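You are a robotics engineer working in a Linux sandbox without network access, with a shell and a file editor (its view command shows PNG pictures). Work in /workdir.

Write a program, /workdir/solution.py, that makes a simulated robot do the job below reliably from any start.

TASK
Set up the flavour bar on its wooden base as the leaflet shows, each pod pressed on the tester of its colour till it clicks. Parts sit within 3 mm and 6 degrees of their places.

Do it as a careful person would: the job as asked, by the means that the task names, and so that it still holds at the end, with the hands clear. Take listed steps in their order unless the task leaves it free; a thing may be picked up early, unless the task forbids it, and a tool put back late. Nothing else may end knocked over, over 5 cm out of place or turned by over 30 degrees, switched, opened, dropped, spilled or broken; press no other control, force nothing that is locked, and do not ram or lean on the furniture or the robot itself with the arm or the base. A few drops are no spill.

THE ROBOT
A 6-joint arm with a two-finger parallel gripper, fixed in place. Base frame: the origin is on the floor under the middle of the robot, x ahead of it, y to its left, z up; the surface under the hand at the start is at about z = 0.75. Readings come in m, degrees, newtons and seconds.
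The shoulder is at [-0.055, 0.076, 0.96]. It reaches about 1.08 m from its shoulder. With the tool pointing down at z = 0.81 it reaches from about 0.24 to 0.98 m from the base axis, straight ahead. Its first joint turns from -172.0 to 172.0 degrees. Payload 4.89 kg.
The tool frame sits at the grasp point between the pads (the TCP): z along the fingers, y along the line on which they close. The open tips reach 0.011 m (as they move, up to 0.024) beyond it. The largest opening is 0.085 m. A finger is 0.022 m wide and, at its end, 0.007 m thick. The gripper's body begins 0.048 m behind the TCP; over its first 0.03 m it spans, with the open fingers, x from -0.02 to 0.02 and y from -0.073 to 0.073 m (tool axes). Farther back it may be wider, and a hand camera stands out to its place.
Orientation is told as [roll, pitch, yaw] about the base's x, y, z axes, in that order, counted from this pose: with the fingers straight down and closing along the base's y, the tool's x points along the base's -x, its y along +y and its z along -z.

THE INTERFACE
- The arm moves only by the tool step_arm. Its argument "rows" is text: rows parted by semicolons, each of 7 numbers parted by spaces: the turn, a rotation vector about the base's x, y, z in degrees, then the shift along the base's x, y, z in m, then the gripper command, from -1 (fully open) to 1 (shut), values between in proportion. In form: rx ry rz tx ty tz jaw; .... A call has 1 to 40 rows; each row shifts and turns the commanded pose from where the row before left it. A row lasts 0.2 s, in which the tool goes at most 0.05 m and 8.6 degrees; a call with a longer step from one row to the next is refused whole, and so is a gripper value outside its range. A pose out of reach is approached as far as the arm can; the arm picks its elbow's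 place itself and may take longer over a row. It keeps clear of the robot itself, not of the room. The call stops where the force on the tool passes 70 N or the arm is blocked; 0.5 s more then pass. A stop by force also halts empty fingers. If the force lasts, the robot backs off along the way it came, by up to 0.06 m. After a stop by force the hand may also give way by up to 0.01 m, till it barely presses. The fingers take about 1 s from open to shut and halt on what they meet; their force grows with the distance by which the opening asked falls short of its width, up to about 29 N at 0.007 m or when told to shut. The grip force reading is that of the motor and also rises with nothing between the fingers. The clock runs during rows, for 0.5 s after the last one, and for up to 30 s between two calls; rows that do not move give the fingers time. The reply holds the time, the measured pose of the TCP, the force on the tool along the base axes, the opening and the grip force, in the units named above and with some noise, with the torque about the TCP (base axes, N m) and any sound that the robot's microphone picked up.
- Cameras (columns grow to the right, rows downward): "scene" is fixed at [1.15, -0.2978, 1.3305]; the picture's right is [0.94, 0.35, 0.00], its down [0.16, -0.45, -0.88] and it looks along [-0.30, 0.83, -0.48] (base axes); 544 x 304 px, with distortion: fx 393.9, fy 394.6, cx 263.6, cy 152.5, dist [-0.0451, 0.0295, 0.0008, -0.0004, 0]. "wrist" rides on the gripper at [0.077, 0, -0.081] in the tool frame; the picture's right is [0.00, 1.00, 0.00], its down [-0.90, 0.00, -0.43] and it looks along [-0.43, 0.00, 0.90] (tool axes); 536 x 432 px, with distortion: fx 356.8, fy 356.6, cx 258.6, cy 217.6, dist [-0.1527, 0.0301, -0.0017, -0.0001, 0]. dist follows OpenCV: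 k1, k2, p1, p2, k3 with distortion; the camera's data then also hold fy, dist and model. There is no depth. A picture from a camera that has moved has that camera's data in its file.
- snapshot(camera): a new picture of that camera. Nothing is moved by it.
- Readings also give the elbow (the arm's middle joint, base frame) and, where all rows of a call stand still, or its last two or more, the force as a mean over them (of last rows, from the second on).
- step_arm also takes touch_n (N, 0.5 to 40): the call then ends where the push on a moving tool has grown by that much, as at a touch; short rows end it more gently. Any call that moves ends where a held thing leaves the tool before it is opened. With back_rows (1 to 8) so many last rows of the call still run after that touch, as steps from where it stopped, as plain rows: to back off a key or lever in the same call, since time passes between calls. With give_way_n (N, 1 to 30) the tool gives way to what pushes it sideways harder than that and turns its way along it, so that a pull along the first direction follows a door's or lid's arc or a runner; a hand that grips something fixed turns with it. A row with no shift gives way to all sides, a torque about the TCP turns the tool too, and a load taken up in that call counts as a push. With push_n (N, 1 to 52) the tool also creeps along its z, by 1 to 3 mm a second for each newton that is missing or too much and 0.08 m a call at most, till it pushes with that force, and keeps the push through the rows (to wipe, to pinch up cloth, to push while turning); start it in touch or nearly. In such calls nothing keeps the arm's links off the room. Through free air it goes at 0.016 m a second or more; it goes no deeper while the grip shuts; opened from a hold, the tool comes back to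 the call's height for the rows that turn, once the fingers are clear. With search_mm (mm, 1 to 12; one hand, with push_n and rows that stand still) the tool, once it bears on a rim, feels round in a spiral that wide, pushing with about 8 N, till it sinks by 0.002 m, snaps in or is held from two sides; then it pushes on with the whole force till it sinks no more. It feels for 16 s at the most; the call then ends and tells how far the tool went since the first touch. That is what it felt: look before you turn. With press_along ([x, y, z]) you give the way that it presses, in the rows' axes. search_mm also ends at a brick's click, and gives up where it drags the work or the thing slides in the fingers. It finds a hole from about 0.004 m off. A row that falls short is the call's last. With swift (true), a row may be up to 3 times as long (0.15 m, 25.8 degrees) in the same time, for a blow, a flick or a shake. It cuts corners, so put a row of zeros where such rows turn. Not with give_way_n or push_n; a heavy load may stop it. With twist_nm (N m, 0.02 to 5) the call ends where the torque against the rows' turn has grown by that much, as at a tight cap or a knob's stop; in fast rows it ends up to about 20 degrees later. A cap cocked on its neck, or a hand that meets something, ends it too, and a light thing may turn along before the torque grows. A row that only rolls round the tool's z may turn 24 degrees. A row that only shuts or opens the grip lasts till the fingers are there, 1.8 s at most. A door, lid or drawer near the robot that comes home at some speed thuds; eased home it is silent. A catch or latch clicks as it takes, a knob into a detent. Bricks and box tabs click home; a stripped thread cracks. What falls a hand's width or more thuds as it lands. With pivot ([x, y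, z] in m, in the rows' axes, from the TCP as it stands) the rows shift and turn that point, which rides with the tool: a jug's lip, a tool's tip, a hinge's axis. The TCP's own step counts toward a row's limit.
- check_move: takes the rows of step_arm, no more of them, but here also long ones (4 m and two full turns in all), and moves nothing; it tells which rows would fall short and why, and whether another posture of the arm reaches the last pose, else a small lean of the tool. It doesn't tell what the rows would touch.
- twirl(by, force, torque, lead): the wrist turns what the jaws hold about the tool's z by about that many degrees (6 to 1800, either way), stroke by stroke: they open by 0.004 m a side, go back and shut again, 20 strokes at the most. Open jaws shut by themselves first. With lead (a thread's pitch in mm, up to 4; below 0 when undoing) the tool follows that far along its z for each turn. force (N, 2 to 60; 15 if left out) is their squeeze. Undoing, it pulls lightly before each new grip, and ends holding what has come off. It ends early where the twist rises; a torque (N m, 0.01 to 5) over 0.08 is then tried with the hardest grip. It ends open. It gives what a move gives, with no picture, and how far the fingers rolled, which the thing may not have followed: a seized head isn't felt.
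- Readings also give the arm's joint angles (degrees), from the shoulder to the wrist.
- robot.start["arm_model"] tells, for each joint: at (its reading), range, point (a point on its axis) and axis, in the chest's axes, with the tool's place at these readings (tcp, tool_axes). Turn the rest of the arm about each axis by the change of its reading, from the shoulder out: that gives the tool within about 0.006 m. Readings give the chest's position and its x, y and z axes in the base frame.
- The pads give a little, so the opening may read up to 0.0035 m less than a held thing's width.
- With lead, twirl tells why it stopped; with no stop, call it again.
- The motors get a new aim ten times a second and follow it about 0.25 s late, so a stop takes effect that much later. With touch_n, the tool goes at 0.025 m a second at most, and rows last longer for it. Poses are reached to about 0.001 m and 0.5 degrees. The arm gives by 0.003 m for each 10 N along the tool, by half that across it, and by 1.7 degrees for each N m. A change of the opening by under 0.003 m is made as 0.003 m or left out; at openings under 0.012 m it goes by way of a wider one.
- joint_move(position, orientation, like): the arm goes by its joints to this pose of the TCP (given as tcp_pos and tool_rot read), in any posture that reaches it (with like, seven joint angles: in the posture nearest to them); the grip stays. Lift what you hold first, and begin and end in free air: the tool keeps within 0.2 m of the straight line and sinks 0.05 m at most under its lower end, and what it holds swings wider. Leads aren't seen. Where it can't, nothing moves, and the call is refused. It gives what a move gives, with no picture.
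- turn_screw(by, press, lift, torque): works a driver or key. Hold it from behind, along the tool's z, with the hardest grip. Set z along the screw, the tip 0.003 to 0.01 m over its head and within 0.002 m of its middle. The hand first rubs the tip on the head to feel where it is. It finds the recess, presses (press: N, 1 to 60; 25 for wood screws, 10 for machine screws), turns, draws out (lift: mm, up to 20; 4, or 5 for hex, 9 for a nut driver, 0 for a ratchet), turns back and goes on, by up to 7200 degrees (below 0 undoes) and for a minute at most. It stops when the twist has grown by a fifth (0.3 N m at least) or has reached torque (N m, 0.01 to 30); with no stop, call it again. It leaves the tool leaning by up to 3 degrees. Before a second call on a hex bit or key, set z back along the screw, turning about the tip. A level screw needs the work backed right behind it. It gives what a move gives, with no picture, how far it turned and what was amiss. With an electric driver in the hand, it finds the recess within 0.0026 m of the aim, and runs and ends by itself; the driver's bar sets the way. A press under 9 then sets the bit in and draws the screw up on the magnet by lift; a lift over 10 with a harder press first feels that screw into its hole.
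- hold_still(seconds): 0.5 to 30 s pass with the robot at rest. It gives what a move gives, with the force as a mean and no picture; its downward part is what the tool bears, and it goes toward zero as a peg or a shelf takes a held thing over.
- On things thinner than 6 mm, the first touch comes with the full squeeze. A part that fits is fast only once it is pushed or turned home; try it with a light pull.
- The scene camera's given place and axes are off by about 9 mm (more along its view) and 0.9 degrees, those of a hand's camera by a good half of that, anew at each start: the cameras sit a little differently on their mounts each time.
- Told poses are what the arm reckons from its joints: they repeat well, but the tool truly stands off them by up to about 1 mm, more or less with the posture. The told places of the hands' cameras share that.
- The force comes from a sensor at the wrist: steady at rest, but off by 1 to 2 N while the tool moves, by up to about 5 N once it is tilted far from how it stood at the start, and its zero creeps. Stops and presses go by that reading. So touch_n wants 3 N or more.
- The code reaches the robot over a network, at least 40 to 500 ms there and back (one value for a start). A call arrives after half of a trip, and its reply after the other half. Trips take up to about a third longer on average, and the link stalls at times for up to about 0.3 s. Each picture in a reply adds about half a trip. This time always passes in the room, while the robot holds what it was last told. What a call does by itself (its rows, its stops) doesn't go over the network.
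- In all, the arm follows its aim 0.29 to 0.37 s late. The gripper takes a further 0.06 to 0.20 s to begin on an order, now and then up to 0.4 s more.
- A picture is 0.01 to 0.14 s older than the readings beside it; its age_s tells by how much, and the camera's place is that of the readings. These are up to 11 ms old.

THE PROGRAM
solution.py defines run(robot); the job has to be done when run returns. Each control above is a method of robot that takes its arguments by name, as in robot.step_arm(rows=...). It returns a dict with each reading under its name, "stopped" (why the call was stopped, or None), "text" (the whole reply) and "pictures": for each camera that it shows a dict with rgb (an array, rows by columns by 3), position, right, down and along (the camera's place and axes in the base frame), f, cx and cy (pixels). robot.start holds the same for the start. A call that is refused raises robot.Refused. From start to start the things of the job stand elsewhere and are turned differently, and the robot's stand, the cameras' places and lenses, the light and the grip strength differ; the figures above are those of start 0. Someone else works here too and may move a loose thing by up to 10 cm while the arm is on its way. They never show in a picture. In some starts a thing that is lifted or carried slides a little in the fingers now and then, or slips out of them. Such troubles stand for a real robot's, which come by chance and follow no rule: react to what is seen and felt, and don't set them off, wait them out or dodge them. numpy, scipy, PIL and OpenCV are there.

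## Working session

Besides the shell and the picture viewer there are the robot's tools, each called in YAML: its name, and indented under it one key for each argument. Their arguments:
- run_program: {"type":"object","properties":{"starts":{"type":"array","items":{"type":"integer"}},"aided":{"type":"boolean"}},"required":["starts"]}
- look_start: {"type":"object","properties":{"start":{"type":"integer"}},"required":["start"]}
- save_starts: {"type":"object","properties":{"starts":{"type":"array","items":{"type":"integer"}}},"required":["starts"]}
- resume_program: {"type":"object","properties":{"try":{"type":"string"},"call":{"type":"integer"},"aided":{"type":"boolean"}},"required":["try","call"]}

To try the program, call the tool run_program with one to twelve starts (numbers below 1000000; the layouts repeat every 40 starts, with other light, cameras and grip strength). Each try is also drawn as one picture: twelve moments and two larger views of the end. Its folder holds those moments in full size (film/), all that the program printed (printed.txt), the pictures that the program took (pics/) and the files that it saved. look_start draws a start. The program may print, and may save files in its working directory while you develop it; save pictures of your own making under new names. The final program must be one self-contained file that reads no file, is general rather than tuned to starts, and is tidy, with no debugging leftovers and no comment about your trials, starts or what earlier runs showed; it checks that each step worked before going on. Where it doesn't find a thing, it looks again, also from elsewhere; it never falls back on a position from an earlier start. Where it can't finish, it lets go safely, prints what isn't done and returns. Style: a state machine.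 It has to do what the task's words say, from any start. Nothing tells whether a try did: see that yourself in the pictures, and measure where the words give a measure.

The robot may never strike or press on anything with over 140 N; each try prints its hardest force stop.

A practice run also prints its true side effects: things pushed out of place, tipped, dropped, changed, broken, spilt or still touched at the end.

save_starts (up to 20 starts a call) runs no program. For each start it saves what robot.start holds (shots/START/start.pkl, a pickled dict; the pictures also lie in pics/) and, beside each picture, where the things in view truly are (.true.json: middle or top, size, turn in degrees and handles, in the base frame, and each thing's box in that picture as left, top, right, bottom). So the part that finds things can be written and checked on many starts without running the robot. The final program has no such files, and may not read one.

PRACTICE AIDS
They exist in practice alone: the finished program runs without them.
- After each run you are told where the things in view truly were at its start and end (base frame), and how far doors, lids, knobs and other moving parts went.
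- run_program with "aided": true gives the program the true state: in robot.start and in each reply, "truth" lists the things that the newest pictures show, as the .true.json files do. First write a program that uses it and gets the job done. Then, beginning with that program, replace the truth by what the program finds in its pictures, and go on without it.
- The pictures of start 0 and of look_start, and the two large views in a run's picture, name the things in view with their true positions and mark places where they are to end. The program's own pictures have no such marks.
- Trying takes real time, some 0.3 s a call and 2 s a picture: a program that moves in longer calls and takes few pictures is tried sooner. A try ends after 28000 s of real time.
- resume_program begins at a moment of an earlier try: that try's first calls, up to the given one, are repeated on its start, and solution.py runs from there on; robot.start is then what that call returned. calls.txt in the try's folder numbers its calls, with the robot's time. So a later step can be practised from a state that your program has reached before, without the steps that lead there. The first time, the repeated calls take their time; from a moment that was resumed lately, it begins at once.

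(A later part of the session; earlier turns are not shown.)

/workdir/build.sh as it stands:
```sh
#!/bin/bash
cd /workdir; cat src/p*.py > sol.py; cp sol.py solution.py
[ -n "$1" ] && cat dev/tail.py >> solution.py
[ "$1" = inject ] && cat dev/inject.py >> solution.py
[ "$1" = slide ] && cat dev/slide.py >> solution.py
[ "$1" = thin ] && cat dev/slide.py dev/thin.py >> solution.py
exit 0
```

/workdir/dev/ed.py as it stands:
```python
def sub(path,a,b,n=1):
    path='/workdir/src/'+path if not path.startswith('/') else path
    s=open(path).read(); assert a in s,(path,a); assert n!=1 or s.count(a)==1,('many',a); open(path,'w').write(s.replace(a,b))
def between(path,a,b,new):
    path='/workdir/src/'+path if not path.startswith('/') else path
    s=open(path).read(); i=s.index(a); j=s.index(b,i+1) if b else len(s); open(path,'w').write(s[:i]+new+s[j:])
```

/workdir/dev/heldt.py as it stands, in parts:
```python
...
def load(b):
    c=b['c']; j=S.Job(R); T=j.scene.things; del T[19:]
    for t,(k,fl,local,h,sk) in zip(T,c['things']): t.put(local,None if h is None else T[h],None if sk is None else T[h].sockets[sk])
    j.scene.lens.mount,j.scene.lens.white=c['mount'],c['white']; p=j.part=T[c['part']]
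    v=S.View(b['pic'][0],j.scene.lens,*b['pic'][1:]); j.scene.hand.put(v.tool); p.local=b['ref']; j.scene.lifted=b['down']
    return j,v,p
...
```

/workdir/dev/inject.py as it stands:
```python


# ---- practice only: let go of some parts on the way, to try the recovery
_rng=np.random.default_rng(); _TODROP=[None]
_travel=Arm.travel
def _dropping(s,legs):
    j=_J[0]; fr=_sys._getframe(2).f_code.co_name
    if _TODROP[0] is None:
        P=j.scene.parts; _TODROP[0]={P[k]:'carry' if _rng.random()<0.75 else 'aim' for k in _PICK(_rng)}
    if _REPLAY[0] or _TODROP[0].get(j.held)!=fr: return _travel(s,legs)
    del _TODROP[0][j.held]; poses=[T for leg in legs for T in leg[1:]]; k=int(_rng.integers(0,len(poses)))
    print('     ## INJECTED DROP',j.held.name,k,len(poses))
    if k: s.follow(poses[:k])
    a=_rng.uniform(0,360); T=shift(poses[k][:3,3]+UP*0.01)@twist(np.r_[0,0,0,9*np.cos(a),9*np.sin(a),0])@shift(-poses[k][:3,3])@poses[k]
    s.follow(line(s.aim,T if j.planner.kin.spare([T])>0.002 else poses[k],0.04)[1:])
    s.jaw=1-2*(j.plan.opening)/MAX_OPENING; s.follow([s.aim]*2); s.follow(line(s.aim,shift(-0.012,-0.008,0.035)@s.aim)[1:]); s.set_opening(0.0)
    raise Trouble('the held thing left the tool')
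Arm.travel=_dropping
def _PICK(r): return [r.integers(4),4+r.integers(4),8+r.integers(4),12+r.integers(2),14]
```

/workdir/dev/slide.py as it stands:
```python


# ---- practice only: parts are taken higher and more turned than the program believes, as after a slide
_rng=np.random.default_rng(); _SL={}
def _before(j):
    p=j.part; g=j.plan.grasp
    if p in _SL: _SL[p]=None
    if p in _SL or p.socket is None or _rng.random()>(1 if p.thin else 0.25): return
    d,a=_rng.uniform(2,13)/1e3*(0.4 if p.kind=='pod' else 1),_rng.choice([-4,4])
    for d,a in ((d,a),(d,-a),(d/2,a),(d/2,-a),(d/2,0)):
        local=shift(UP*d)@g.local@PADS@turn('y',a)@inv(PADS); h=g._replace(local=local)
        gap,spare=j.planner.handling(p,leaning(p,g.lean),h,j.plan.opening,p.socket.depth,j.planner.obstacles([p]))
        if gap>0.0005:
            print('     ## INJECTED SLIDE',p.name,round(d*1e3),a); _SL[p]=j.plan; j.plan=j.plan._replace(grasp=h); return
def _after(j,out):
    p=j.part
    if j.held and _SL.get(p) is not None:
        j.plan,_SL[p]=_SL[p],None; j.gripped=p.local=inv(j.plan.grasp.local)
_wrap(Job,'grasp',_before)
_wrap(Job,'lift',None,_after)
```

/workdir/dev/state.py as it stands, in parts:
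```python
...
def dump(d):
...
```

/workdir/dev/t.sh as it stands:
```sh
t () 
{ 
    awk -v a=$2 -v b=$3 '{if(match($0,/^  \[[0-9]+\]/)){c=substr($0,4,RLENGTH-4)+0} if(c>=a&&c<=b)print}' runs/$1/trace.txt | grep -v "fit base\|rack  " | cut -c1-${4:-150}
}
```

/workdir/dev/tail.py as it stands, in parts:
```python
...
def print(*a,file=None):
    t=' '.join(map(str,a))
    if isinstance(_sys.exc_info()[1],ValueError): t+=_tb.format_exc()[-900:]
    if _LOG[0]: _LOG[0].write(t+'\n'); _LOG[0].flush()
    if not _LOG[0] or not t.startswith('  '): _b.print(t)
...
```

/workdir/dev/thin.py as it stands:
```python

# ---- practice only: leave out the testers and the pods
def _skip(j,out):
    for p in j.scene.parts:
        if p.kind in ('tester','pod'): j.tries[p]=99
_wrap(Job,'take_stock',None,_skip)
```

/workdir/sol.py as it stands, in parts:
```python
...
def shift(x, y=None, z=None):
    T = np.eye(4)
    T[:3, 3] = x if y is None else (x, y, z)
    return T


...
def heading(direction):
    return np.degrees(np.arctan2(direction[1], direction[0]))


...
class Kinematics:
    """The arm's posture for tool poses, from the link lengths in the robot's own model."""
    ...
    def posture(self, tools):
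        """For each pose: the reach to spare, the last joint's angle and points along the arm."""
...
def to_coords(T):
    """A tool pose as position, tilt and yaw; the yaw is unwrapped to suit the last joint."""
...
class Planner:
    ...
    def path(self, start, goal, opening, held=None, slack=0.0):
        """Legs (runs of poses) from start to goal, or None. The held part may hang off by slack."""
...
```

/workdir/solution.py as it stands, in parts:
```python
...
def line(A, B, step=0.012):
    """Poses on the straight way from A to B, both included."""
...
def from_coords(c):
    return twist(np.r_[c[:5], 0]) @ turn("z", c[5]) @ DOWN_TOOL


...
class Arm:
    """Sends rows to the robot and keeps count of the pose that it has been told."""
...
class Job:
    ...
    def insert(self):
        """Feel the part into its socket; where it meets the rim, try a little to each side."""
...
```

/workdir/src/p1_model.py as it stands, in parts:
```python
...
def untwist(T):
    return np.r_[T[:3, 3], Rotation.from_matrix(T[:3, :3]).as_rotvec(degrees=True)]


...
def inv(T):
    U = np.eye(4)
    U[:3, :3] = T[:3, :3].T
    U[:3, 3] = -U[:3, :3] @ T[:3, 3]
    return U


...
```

```bash
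cd /workdir; export OMP_NUM_THREADS=1; cat > /tmp/c.py <<'EOF'
import sys; sys.path[:0]=['/workdir','/workdir/dev']
from state import *
import sol as S, glob, pickle
from scipy.spatial.transform import Rotation
np.set_printoptions(suppress=True,precision=3,linewidth=200)
import os
for d in sorted(glob.glob('runs/031_*')+glob.glob('runs/030_*17')+glob.glob('runs/028_*17')+glob.glob('runs/027_*')):
    log=pickle.load(open(d+'/rec.pkl','rb')); kin=S.Kinematics(log[0][2]); T=[];bad=[];q=[]
    for n,kw,o in log:
        if n in('start','step_arm') and 'tcp_pos' in o:
            P=S.shift(np.array(o['tcp_pos'],float)); P[:3,:3]=Rotation.from_euler('xyz',o['tool_rot'],degrees=True).as_matrix(); T.append(P@S.DOWN_TOOL); bad.append(any(k.startswith('out of') for k in o)); q.append(o['joint angles'][1])
    sp,_,ch,_=kin.posture(np.array(T)); r=np.hypot(ch[:,:9,0],ch[:,:9,1]).min(1); bad=np.array(bad); q=np.array(q)
    print(d[5:],'start r %.3f q %.0f'%(r[0],q[0]),'ok r',np.sort(r[~bad])[[0,3,10]],'q',np.sort(q[~bad])[[0,3,10]],'bad',(r[bad].min().round(3),r[bad].max().round(3),q[bad].min(),q[bad].max()) if bad.any() else '',flush=True)
EOF
python /tmp/c.py
```

```text
027_start57 start r 0.313 q -16 ok r [0.306 0.309 0.324] q [-16.2 -14.3   6.8] bad 
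027_start58 start r 0.450 q 4 ok r [0.423 0.423 0.444] q [ 3.7 11.  19.7] bad 
027_start59 start r 0.387 q -0 ok r [0.387 0.403 0.451] q [-0.4 15.1 21.7] bad 
027_start60 start r 0.419 q 3 ok r [0.416 0.428 0.53 ] q [ 2.6 19.  24.2] bad 
027_start63 start r 0.450 q 11 ok r [0.418 0.419 0.443] q [ 7.4  7.5 19.4] bad 
027_start64 start r 0.477 q 10 ok r [0.304 0.304 0.352] q [-4.3 -4.  11.6] bad 
027_start66 start r 0.498 q 13 ok r [0.338 0.338 0.464] q [-0.6 13.7 17.7] bad 
027_start68 start r 0.496 q 18 ok r [0.424 0.448 0.511] q [ 7.7 20.5 25.7] bad 
027_start69 start r 0.421 q -0 ok r [0.421 0.438 0.466] q [-0.2 11.7 22. ] bad 
027_start70 start r 0.339 q -12 ok r [0.329 0.33  0.361] q [-12.3  -3.6  12.8] bad 
027_start73 start r 0.433 q 9 ok r [0.433 0.481 0.504] q [ 8.6 20.7 28.6] bad 
027_start74 start r 0.422 q -1 ok r [0.412 0.412 0.438] q [-0.8  9.4 23.7] bad 
028_start17 start r 0.334 q -12 ok r [0.226 0.227 0.305] q [-31.7 -31.4 -14.3] bad (np.float64(0.2), np.float64(0.203), np.float64(-32.2), np.float64(-31.4))
030_start17 start r 0.334 q -12 ok r [0.307 0.308 0.308] q [-14.7 -14.6 -14.5] bad (np.float64(0.258), np.float64(0.261), np.float64(-20.6), np.float64(-20.0))
031_start10 start r 0.434 q 1 ok r [0.407 0.42  0.442] q [ 0.9  6.  19. ] bad 
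031_start12 start r 0.492 q 14 ok r [0.287 0.311 0.336] q [-14.3  -8.9  -2.4] bad 
031_start17 start r 0.334 q -12 ok r [0.334 0.395 0.398] q [-12.    4.1  11.5] bad (np.float64(0.179), np.float64(0.193), np.float64(-9.2), np.float64(-4.3))
031_start19 start r 0.314 q -16 ok r [0.314 0.402 0.431] q [-15.5  12.   15. ] bad 
031_start25 start r 0.319 q -10 ok r [0.319 0.451 0.471] q [-9.8  6.5 19.2] bad 
031_start3 start r 0.341 q -10 ok r [0.341 0.427 0.461] q [-9.8 17.4 23.8] bad 
031_start33 start r 0.325 q -3 ok r [0.325 0.466 0.481] q [-2.8 13.1 20. ] bad 
031_start38 start r 0.421 q 2 ok r [0.421 0.468 0.513] q [ 1.9 16.6 19.7] bad 
```

```bash
cd /workdir; export OMP_NUM_THREADS=1; cat > /tmp/e.py <<'EOF'
import sys; sys.path.insert(0,'/workdir/dev')
from ed import *
between('p1_model.py','        ahead = np.cross(elbow','        chain = [wrist','''        ahead = np.cross(elbow - self.shoulder, left)[:, 2]
        nearest = np.min([np.hypot(*point[:, :2].T) for point in (wrist, knuckle, forearm_end)], 0)
        off_body = np.minimum(ahead + 0.27 * self.upper, nearest - 0.28)
        spare = np.min([self.upper + self.fore - d, d - 0.25, off_body,
                        0.2 * (0.83 + sideways), 0.2 * (0.96 - sideways)], 0)
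''')
EOF
python /tmp/e.py; ./build.sh; cat >> solution.py <<'EOF'

def run(robot):
    import pickle
    arm=Arm(robot); kin=Kinematics(robot.start); rng=np.random.default_rng(); out=[]; A=arm.pose
    while len(out)<260:
        b=rng.uniform(-30,100); r=rng.uniform(0.25,0.6); t=rng.uniform(0,60); a=rng.uniform(0,6.283)
        T=from_coords(np.r_[r*np.cos(np.radians(b)),r*np.sin(np.radians(b)),rng.uniform(0.78,1.25),t*np.cos(a),t*np.sin(a),b+rng.uniform(-100,100)])
        sp,roll,ch,_=kin.posture(T[None]); near=np.hypot(ch[0,:9,0],ch[0,:9,1]).min()
        if sp[0]<-0.03 or near>0.4 or abs(roll[0])>150: continue
        row=np.r_[untwist(T@inv(A))[3:],T[:3,3]-A[:3,3],-1]
        try: o=robot.check_move(rows=' '.join('%.5f'%v for v in row))
        except robot.Refused as e: o={'text':'REFUSED '+str(e)}
        out.append((T,sp[0],near,min(kin.spare([P]) for P in line(A,T)),o['text']))
        if len(out)<3: print({k:v for k,v in o.items() if k!='pictures'})
    pickle.dump(out,open('probe.pkl','wb'))
EOF
```

```text
(no output)
```

run_program:
  starts: [17,12]
  aided: true

```text
start 17: the program ran to its end; ended at 31 s after 260 calls; force stops 0; side effects: none; picture: runs/032_start17/film.png
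truly, at the start (base frame, m): flavour bar base middle [0.488, 0.423, 0.764], turned 58.0 degrees; tobacco plate middle [0.721, 0.234, 0.78], turned -45.0 degrees; tobacco tester middle [0.399, 0.672, 0.796], turned -47.0 degrees; menthol plate middle [0.656, 0.299, 0.78], turned -45.0 degrees; menthol tester middle [0.461, 0.604, 0.796], turned -47.0 degrees; vanilla plate middle [0.754, 0.202, 0.78], turned -45.0 degrees; vanilla tester middle [0.368, 0.705, 0.796], turned -47.0 degrees; cherry plate middle [0.688, 0.266, 0.78], turned -45.0 degrees; cherry tester middle [0.43, 0.638, 0.796], turned -47.0 degrees; grooved post middle [0.709, 0.318, 0.834], turned -45.0 degrees; grooved post middle [0.773, 0.255, 0.834], turned -45.0 degrees; header board middle [0.782, 0.328, 0.788], turned -45.0 degrees; tobacco pod middle [0.412, 0.559, 0.781], turned -47.0 degrees; menthol pod middle [0.38, 0.525, 0.756], turned -142.0 degrees; vanilla pod middle [0.35, 0.626, 0.781], turned -47.0 degrees; cherry pod middle [0.307, 0.718, 0.758], turned 167.0 degrees
truly, at the end (base frame, m): flavour bar base middle [0.488, 0.423, 0.764], turned 58.0 degrees; tobacco plate middle [0.721, 0.234, 0.78], turned -45.0 degrees; tobacco tester middle [0.399, 0.672, 0.796], turned -47.0 degrees; menthol plate middle [0.656, 0.299, 0.78], turned -45.0 degrees; menthol tester middle [0.461, 0.604, 0.796], turned -47.0 degrees; vanilla plate middle [0.754, 0.202, 0.78], turned -45.0 degrees; vanilla tester middle [0.368, 0.705, 0.796], turned -47.0 degrees; cherry plate middle [0.688, 0.266, 0.78], turned -45.0 degrees; cherry tester middle [0.43, 0.638, 0.796], turned -47.0 degrees; grooved post middle [0.709, 0.318, 0.834], turned -45.0 degrees; grooved post middle [0.773, 0.255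, 0.834], turned -45.0 degrees; header board middle [0.782, 0.328, 0.788], turned -45.0 degrees; tobacco pod middle [0.412, 0.559, 0.781], turned -47.0 degrees; menthol pod middle [0.38, 0.525, 0.756], turned -142.0 degrees; vanilla pod middle [0.35, 0.626, 0.781], turned -47.0 degrees; cherry pod middle [0.307, 0.718, 0.758], turned 167.0 degrees
8], 'size': [0.024, 0.013, 0.035], 'yaw': 167.0, 'tilt': 100, 'foot_top_z': [0.748, 0.768]}]}
{'stopped': None, 'text': 'every row is in reach', 'every row is in reach': '', 'truth': [{'name': 'flavour bar base', 'centre': [0.488, 0.423, 0.764], 'size': [0.23, 0.11, 0.024], 'yaw': 58.0, 'tilt': 1, 'foot_top_z': [0.75, 0.777]}, {'name': 'tobacco plate', 'centre': [0.721, 0.234, 0.78], 'size': [0.04, 0.004, 0.044], 'yaw': -45.0, 'tilt': 0, 'foot_top_z': [0.758, 0.802]}, {'name': 'tobacco tester', 'centre': [0.399, 0.672, 0.796], 'size': [0.024, 0.013, 0.078], 'yaw': -47.0, 'tilt': 0, 'foot_top_z': [0.757, 0.835]}, {'name': 'menthol plate', 'centre': [0.656, 0.299, 0.78], 'size': [0.04, 0.004, 0.044], 'yaw': -45.0, 'tilt': 0, 'foot_top_z': [0.758, 0.802]}, {'name': 'menthol tester', 'centre': [0.461, 0.604, 0.796], 'size': [0.024, 0.013, 0.078], 'yaw': -47.0, 'tilt': 0, 'foot_top_z': [0.757, 0.835]}, {'name': 'vanilla plate', 'centre': [0.754, 0.202, 0.78], 'size': [0.04, 0.004, 0.044], 'yaw': -45.0, 'tilt': 0, 'foot_top_z': [0.758, 0.802]}, {'name': 'vanilla tester', 'centre': [0.368, 0.705, 0.796], 'size': [0.024, 0.013, 0.078], 'yaw': -47.0, 'tilt': 0, 'foot_top_z': [0.757, 0.835]}, {'name': 'cherry plate', 'centre': [0.688, 0.266, 0.78], 'size': [0.04, 0.004, 0.044], 'yaw': -45.0, 'tilt': 0, 'foot_top_z': [0.758, 0.802]}, {'name': 'cherry tester', 'centre': [0.43, 0.638, 0.796], 'size': [0.024, 0.013, 0.078], 'yaw': -47.0, 'tilt':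 0, 'foot_top_z': [0.757, 0.835]}, {'name': 'grooved post', 'centre': [0.709, 0.318, 0.834], 'size': [0.018, 0.014, 0.155], 'yaw': -45.0, 'tilt': 0, 'foot_top_z': [0.757, 0.912]}, {'name': 'grooved post', 'centre': [0.773, 0.255, 0.834], 'size': [0.018, 0.014, 0.155], 'yaw': -45.0, 'tilt': 0, 'foot_top_z': [0.757, 0.912]}, {'name': 'header board', 'centre': [0.782, 0.328, 0.788], 'size': [0.17, 0.004, 0.06], 'yaw': -45.0, 'tilt': 0, 'foot_top_z': [0.758, 0.818]}, {'name': 'tobacco pod', 'centre': [0.412, 0.559, 0.781], 'size': [0.024, 0.013, 0.035], 'yaw': -47.0, 'tilt': 0, 'foot_top_z': [0.763, 0.798]}, {'name': 'menthol pod', 'centre': [0.38, 0.525, 0.756], 'size': [0.024, 0.013, 0.035], 'yaw': -142.0, 'tilt': 90, 'foot_top_z': [0.75, 0.763]}, {'name': 'vanilla pod', 'centre': [0.35, 0.626, 0.781], 'size': [0.024, 0.013, 0.035], 'yaw': -47.0, 'tilt': 0, 'foot_top_z': [0.763, 0.798]}, {'name': 'cherry pod', 'centre': [0.307, 0.718, 0.758], 'size': [0.024, 0.013, 0.035], 'yaw': 167.0, 'tilt': 100, 'foot_top_z': [0.748, 0.768]}]}

start 12: the program ran to its end; ended at 34 s after 260 calls; force stops 0; side effects: none; picture: runs/032_start12/film.png
truly, at the start (base frame, m): flavour bar base middle [0.598, 0.423, 0.764], turned -153.0 degrees; tobacco plate middle [0.751, 0.199, 0.78], turned -45.0 degrees; tobacco tester middle [0.429, 0.635, 0.796], turned -45.0 degrees; menthol plate middle [0.686, 0.264, 0.78], turned -45.0 degrees; menthol tester middle [0.494, 0.57, 0.796], turned -45.0 degrees; vanilla plate middle [0.783, 0.167, 0.78], turned -45.0 degrees; vanilla tester middle [0.396, 0.668, 0.796], turned -45.0 degrees; cherry plate middle [0.718, 0.232, 0.78], turned -45.0 degrees; cherry tester middle [0.461, 0.602, 0.796], turned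 -45.0 degrees; grooved post middle [0.739, 0.284, 0.834], turned -45.0 degrees; grooved post middle [0.803, 0.22, 0.834], turned -45.0 degrees; header board middle [0.812, 0.293, 0.788], turned -45.0 degrees; tobacco pod middle [0.455, 0.466, 0.759], turned -153.0 degrees; menthol pod middle [0.5, 0.508, 0.759], turned -165.0 degrees; vanilla pod middle [0.381, 0.588, 0.781], turned -45.0 degrees; cherry pod middle [0.33, 0.672, 0.758], turned -164.0 degrees
truly, at the end (base frame, m): flavour bar base middle [0.598, 0.423, 0.764], turned -153.0 degrees; tobacco plate middle [0.751, 0.199, 0.78], turned -45.0 degrees; tobacco tester middle [0.429, 0.635, 0.796], turned -45.0 degrees; menthol plate middle [0.686, 0.264, 0.78], turned -45.0 degrees; menthol tester middle [0.494, 0.57, 0.796], turned -45.0 degrees; vanilla plate middle [0.783, 0.167, 0.78], turned -45.0 degrees; vanilla tester middle [0.396, 0.668, 0.796], turned -45.0 degrees; cherry plate middle [0.718, 0.232, 0.78], turned -45.0 degrees; cherry tester middle [0.461, 0.602, 0.796], turned -45.0 degrees; grooved post middle [0.739, 0.284, 0.834], turned -45.0 degrees; grooved post middle [0.803, 0.22, 0.834], turned -45.0 degrees; header board middle [0.812, 0.293, 0.788], turned -45.0 degrees; tobacco pod middle [0.455, 0.466, 0.759], turned -153.0 degrees; menthol pod middle [0.5, 0.508, 0.759], turned -165.0 degrees; vanilla pod middle [0.381, 0.588, 0.781], turned -45.0 degrees; cherry pod middle [0.33, 0.672, 0.758], turned -164.0 degrees
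'size': [0.024, 0.013, 0.035], 'yaw': -164.0, 'tilt': 100, 'foot_top_z': [0.748, 0.768]}]}
{'stopped': None, 'text': 'every row is in reach', 'every row is in reach': '', 'truth': [{'name': 'flavour bar base', 'centre': [0.598, 0.423, 0.764], 'size': [0.23, 0.11, 0.024], 'yaw': -153.0, 'tilt': 1, 'foot_top_z': [0.75, 0.778]}, {'name': 'tobacco plate', 'centre': [0.751, 0.199, 0.78], 'size': [0.04, 0.004, 0.044], 'yaw': -45.0, 'tilt': 0, 'foot_top_z': [0.758, 0.802]}, {'name': 'tobacco tester', 'centre': [0.429, 0.635, 0.796], 'size': [0.024, 0.013, 0.078], 'yaw': -45.0, 'tilt': 0, 'foot_top_z': [0.757, 0.835]}, {'name': 'menthol plate', 'centre': [0.686, 0.264, 0.78], 'size': [0.04, 0.004, 0.044], 'yaw': -45.0, 'tilt': 0, 'foot_top_z': [0.758, 0.802]}, {'name': 'menthol tester', 'centre': [0.494, 0.57, 0.796], 'size': [0.024, 0.013, 0.078], 'yaw': -45.0, 'tilt': 0, 'foot_top_z': [0.757, 0.835]}, {'name': 'vanilla plate', 'centre': [0.783, 0.167, 0.78], 'size': [0.04, 0.004, 0.044], 'yaw': -45.0, 'tilt': 0, 'foot_top_z': [0.758, 0.802]}, {'name': 'vanilla tester', 'centre': [0.396, 0.668, 0.796], 'size': [0.024, 0.013, 0.078], 'yaw': -45.0, 'tilt': 0, 'foot_top_z': [0.757, 0.835]}, {'name': 'cherry plate', 'centre': [0.718, 0.232, 0.78], 'size': [0.04, 0.004, 0.044], 'yaw': -45.0, 'tilt': 0, 'foot_top_z': [0.758, 0.802]}, {'name': 'cherry tester', 'centre': [0.461, 0.602, 0.796], 'size': [0.024, 0.013, 0.078], 'yaw': -45.0, 'tilt': 0, 'foot_top_z': [0.757, 0.835]}, {'name': 'grooved post', 'centre': [0.739, 0.284, 0.834], 'size': [0.018, 0.014, 0.155], 'yaw': -45.0, 'tilt': 0, 'foot_top_z': [0.757, 0.912]}, {'name': 'grooved post', 'centre': [0.803, 0.22, 0.834], 'size': [0.018, 0.014, 0.155], 'yaw': -45.0, 'tilt': 0, 'foot_top_z': [0.757, 0.912]}, {'name': 'header board',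 'centre': [0.812, 0.293, 0.788], 'size': [0.17, 0.004, 0.06], 'yaw': -45.0, 'tilt': 0, 'foot_top_z': [0.758, 0.818]}, {'name': 'tobacco pod', 'centre': [0.455, 0.466, 0.759], 'size': [0.024, 0.013, 0.035], 'yaw': -153.0, 'tilt': 88, 'foot_top_z': [0.75, 0.767]}, {'name': 'menthol pod', 'centre': [0.5, 0.508, 0.759], 'size': [0.024, 0.013, 0.035], 'yaw': -165.0, 'tilt': 90, 'foot_top_z': [0.753, 0.766]}, {'name': 'vanilla pod', 'centre': [0.381, 0.588, 0.781], 'size': [0.024, 0.013, 0.035], 'yaw': -45.0, 'tilt': 0, 'foot_top_z': [0.763, 0.798]}, {'name': 'cherry pod', 'centre': [0.33, 0.672, 0.758], 'size': [0.024, 0.013, 0.035], 'yaw': -164.0, 'tilt': 100, 'foot_top_z': [0.748, 0.768]}]}
```

```bash
cd /workdir; export OMP_NUM_THREADS=1; ./build.sh; cat > /tmp/c.py <<'EOF'
import sys; sys.path[:0]=['/workdir','/workdir/dev']
import sol as S, pickle, numpy as np, re
np.set_printoptions(suppress=True,precision=2,linewidth=200)
for s in (17,12):
    out=pickle.load(open(f'runs/032_start{s}/probe.pkl','rb')); kin=S.Kinematics(pickle.load(open(f'shots/{s}/start.pkl','rb')))
    ok=np.array([o[4].startswith('every') for o in out]); sp=np.array([o[1] for o in out]); ln=np.array([o[3] for o in out])
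    print(s,'model-ok',(ln>0).sum(),'of which fail',(~ok&(ln>0)).sum(),'model-bad',(ln<=0).sum(),'of which fail',(~ok&(ln<=0)).sum())
    for o,k in zip(out,ok):
        if not k and o[3]>-0.004:
            c=S.to_coords(o[0]); ch=kin.posture(o[0][None])[2][0]
            print('  r %.2f b %.0f z %.2f tilt'%(np.hypot(*c[:2]),S.heading(c),c[2]),c[3:].round(),'sp %.3f near %.2f'%(o[1],o[2]),re.sub('out of reach.*?:','',o[4])[:75])
EOF
python /tmp/c.py
```

```text
17 model-ok 126 of which fail 0 model-bad 134 of which fail 35
12 model-ok 184 of which fail 6 model-bad 76 of which fail 13
  r 0.45 b 79 z 1.10 tilt [  9. -18.  79.] sp 0.013 near 0.26 would fall short: row 1 (row 1: the arm would meet the robot's body; short 
  r 0.32 b 97 z 1.02 tilt [ -8. -41. 177.] sp 0.027 near 0.27 would fall short: row 1 (row 1: the arm would meet the robot's body; short 
  r 0.49 b 99 z 1.24 tilt [ 30. -12.  58.] sp 0.013 near 0.26 would fall short: row 1 (row 1: the arm would meet the robot's body; short 
  r 0.35 b 98 z 1.13 tilt [-16. -18. 132.] sp 0.052 near 0.29 would fall short: row 1 (row 1: the arm would meet the robot's body; short 
  r 0.49 b 88 z 1.17 tilt [ 35. -42.  51.] sp 0.020 near 0.27 would fall short: row 1 (row 1: the arm would meet the robot's body; short 
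  r 0.47 b 90 z 1.17 tilt [ 16. -28.  43.] sp 0.040 near 0.28 would fall short: row 1 (row 1: the arm would meet the robot's body; short 
```

```bash
cd /workdir; grep -n "^def bare_spot" -A 26 src/p3a_vision.py; . dev/t.sh; grep -n "^post" runs/031_start3/trace.txt | head -3; grep -v "^       fit base\|discover\|rack  " runs/031_start3/trace.txt | awk '/^post: stopped/{f=1} f' | grep -v "CHOOSE_G\|RECOVER\|LIFT\|RELEASE\|2 views" | cut -c1-135 | head -50
```

```text
446:def bare_spot(view, things, centre, part):
447-    """The point of plain table top near a point that has most room round it for a part, and that room."""
448-    cell = 0.002
449-    ticks = np.arange(-100, 101) * cell
450-    blind = view.cover(view.hand(0.004) + [s for t in things if t.known for s in t.solids()])
451-    rgb, seen = view.ground(centre[0] + ticks, centre[1] + ticks, TABLE_Z, blind)
452-    rgb = cv2.GaussianBlur(np.maximum(rgb, 0), (0, 0), 0.8)
453-    relief = cv2.morphologyEx(np.log(rgb.mean(-1) + 0.05), cv2.MORPH_GRADIENT, np.ones((3, 3)))
454-    plain = seen & (likeness(rgb, "white") > 0.2) & (relief < 0.09)
455-    if part.known and part.holder is None and part.pose[2, 3] < TABLE_Z + part.size[1] / 2 + 0.002:
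456-        cells = np.stack(np.meshgrid(centre[0] + ticks, centre[1] + ticks, TABLE_Z), -1)[:, :, 0]
457-        plain |= (abs(apply(inv(part.pose), cells)) < part.size / 2 + 0.008).all(-1)  # where it lies itself
458-    room = cv2.distanceTransform(np.pad(plain, 1).astype(np.uint8), cv2.DIST_L2, 5)[1:-1, 1:-1] * cell
459-    i, j = np.unravel_index((np.minimum(room, 0.1) - 0.1 * np.hypot(ticks, ticks[:, None])).argmax(), room.shape)
460-    return np.array([centre[0] + ticks[j], centre[1] + ticks[i], TABLE_Z]), float(room[i, j])
461-
462-
603:post: stopped in row 3: the held thing left the tool; the commanded pose is now the measured one
618:post: it is no longer where it was
629:post: it is no longer where it was
post: stopped in row 3: the held thing left the tool; the commanded pose is now the measured one
  [370] SEARCH post
       seek post True [904.3 265.4 833.2] up [1.2 1.3 9.8] plate rack
  [376] LOCATE post
       fit post           0.85 n28 [ 0.1 -0.1 -0.   0.2  0.2 -0. ]
       plan cost 0.3 w18 open30 tilt 10/10 lean 0.0 at [ 0.  -2.2 71.7] goal base flip
  [378] APPROACH post
       fit post           0.34 n70 [ 0.1 -0.1 -0.1  1.6  0.3 -0. ]
       fit post           0.85 n66 [ 0.6  0.2  0.2  7.1 -8.  -0.1]
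post: it is no longer where it was
  [382] LOCATE post
       fit post           0.80 n29 [-0.1  0.  -0.  -0.4 -0.6 -0. ]
       plan cost 0.3 w18 open30 tilt 10/10 lean 0.0 at [ 0.  -2.2 71.7] goal base flip
  [384] APPROACH post
       fit post           0.30 n70 [ 0.1 -0.1 -0.1  1.1  0.9  0. ]
       fit post           0.27 n55 [-0.3  0.2  0.1 -6.2 -7.5  0. ]
post: it is no longer where it was
  [388] LOCATE post
       fit post           0.88 n34 [ 0.1  0.  -0.  -0.   0.2 -0. ]
       plan cost 0.0 w18 open30 tilt 0/0 lean 0.0 at [ 0.  0. 72.] goal base flip
  [390] APPROACH post
       fit post           0.91 n70 [0.2 0.  0.  0.  0.1 0.1]
  [393] GRASP post
       feel 5.0 False left 0.6  F [0.0, -0.1, 1.1]
       grip 17.9
  [398] CARRY post
       fit post           0.88 n58 [-0.4 -0.  -0.  -0.1 -0.1  0. ]
       fit post           0.89 n58 [-0.5 -0.  -1.9 -0.1 -0.1  0. ]
       fit post           0.80 n59 [-0.7  0.1 -2.8  0.  -0.6  0. ]
       fit post           0.81 n62 [ 0.1  0.   0.3  0.  -1.8  0. ]
       fit post           0.80 n62 [-0.6 -0.  -4.6 -0.  -1.6  0. ]
       fit post           0.92 n58 [-2.   0.   1.6  0.1  0.3  0. ]
  [400] AIM post
       feel 4.0 False left 1.2 short 29.8 of 19.0 F [-0.9, 0.3, 1.0]
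       fit post           0.76 n58 [ 0.   0.5  0.  -0.   0.1  0. ]
       fit post           0.82 n58 [-0.5  0.5 -1.3 -0.   0.3  0. ]
       fit post           0.81 n59 [-0.8  0.4 -2.1 -0.  -0.2  0. ]
       fit post           0.79 n57 [-0.1  0.4  1.   0.  -1.6  0. ]
       fit post           0.79 n55 [-0.8  0.5 -4.   0.1 -1.2  0. ]
       fit post           0.81 n54 [-8.9  0.2 -9.7 -0.1  4.7  0. ]
  [403] INSERT post
       feel 4.0 True left 5.6 short -0.4 of 19.0 F [-0.4, 1.7, 1.4]
  [407] CHECK post
       fit post           0.95 n68 [-0.1  0.3 -2.7 -0.8 -0.  -0.4]
  [408] JUDGE post
  [408] LOCATE post
       fit post           0.14 n29 [-0.  0.  0. -0. -0. -0.]
       fit post           0.87 n23 [0.  0.  0.  5.2 1.5 0.1]
       plan cost 0.1 w18 open30 tilt 5/0 lean 0.0 at [ 0.  0. 72.] goal base flip
  [410] APPROACH post
```

```bash
cd /workdir; grep -v "^       fit\|discover" runs/031_start25/trace.txt | grep -B12 -A28 -m1 "^tobacco pod: it is not where" | cut -c1-135; grep -v "^       fit\|discover" runs/031_start17/trace.txt | grep -A62 -m1 "^tobacco tester: stopped" | grep -v "CHOOSE_G\|RECOVER\|LIFT\|RELEASE\|2 views" | cut -c1-135
```

```text
       grip 34.8
  [256] LIFT tobacco pod
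  [257] CARRY tobacco pod
  [257] AIM tobacco pod
  [259] LAY tobacco pod
       feel 4.0 True left 10.8 short 2.8 of 0.0 F [-0.3, 0.0, 1.2]
  [260] RELEASE tobacco pod
  [262] INSPECT tobacco pod
       measure tobacco pod 2 views 0.67/1.18 [553.6 344.6 757.2] up [  0. -10.   0.]
       measure tobacco pod 3 views 0.56/1.06 [554.4 345.  757.1] up [  0. -10.   0.]
       seek tobacco pod True [554.4 345.  757.1] up [-0. 10.  0.] None
       measure tobacco pod 3 views 0.56/1.05 [554.4 345.  757.1] up [-0. 10.  0.]
tobacco pod: it is not where it was seen
  [268] RECOVER tobacco pod
  [269] SEARCH tobacco pod
       seek tobacco pod False
       seek tobacco pod False
       seek tobacco pod False
       seek tobacco pod False
       seek tobacco pod False
       seek tobacco pod False
       seek tobacco pod False
       seek tobacco pod False
tobacco pod: it is not to be seen
  [317] RECOVER tobacco pod
  [318] INSPECT cherry pod
       measure cherry pod 2 views 0.68/1.21 [527.9 578.2 756.4] up [ 0.  10.   0.1]
       measure cherry pod 3 views 0.66/1.16 [528.  579.1 756.6] up [ 0. 10. -0.]
       seek cherry pod True [528.  579.1 756.6] up [ 0. 10. -0.] None
       measure cherry pod 3 views 0.66/1.16 [528.  579.1 756.6] up [ 0. 10. -0.]
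  [324] CHOOSE_GRASP cherry pod
  [324] CHOOSE_STOP cherry pod
       plan cost 9.2 w24 open30 tilt 0/0 lean 0.0 at [ 0.  18.9 -9. ] goal None 
  [326] APPROACH cherry pod
  [329] GRASP cherry pod
       feel 5.0 False left 1.0  F [0.3, 0.5, 0.2]
       grip 24.0
  [332] LIFT cherry pod
  [333] CARRY cherry pod
  [333] AIM cherry pod
  [335] LAY cherry pod
tobacco tester: stopped in row 7: the held thing left the tool; the commanded pose is now the measured one
  [141] SEARCH tobacco tester
       seek tobacco tester True [343.6 643.3 782.5] up [-10.    0.1   0. ] None
  [147] INSPECT tobacco tester
       measure tobacco tester 3 views 0.58/1.03 [342.7 644.5 782.9] up [10.  0.  0.]
       seek tobacco tester True [342.7 644.5 782.9] up [-10.  -0.   0.] None
       measure tobacco tester 3 views 0.57/1.02 [342.7 644.5 782.9] up [-10.  -0.   0.]
tobacco tester: it is not where it was seen
  [154] LOCATE menthol tester
       plan cost 0.5 w24 open30 tilt 0/1 lean 0.0 at [ 0.   0.  37.3] goal base 
  [156] APPROACH menthol tester
  [159] GRASP menthol tester
       feel 5.0 False left 0.8  F [-0.5, 0.1, -0.2]
       grip 24.0
  [164] CARRY menthol tester
  [166] AIM menthol tester
       feel 4.0 False left 0.6 short 28.2 of 17.0 F [-0.9, 0.4, 0.1]
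  [169] INSERT menthol tester
       feel 4.0 True left 6.2 short 0.2 of 17.0 F [-1.2, 0.1, 0.9]
  [173] CHECK menthol tester
  [174] JUDGE menthol tester
  [174] LOCATE vanilla tester
       plan cost 0.1 w24 open36 tilt 0/1 lean 0.0 at [ 0.   0.  37.3] goal base 
  [176] APPROACH vanilla tester
  [179] GRASP vanilla tester
       feel 5.0 False left 0.9  F [-0.7, -0.6, 0.1]
       grip 24.0
  [184] CARRY vanilla tester
  [186] AIM vanilla tester
       feel 4.0 False left 0.5 short 27.8 of 17.0 F [-0.9, -0.2, 0.0]
  [189] INSERT vanilla tester
       feel 4.0 True left 5.8 short -0.3 of 17.0 F [-0.4, 0.9, 0.3]
  [193] CHECK vanilla tester
  [194] JUDGE vanilla tester
  [194] LOCATE cherry tester
       plan cost 0.1 w24 open36 tilt 0/1 lean 0.0 at [ 0.   0.  37.3] goal base 
  [196] APPROACH cherry tester
  [199] GRASP cherry tester
       feel 5.0 False left 0.9  F [-0.6, -0.4, 0.4]
       grip 24.0
  [204] CARRY cherry tester
  [206] AIM cherry tester
       feel 4.0 False left 0.7 short 28.3 of 17.0 F [-0.5, 0.0, 0.7]
  [209] INSERT cherry tester
       feel 4.0 True left 4.8 short -1.2 of 17.0 F [-0.3, 0.6, 0.8]
  [213] CHECK cherry tester
  [214] JUDGE cherry tester
  [214] SEARCH tobacco tester
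       seek tobacco tester False
       seek tobacco tester False
       seek tobacco tester False
```

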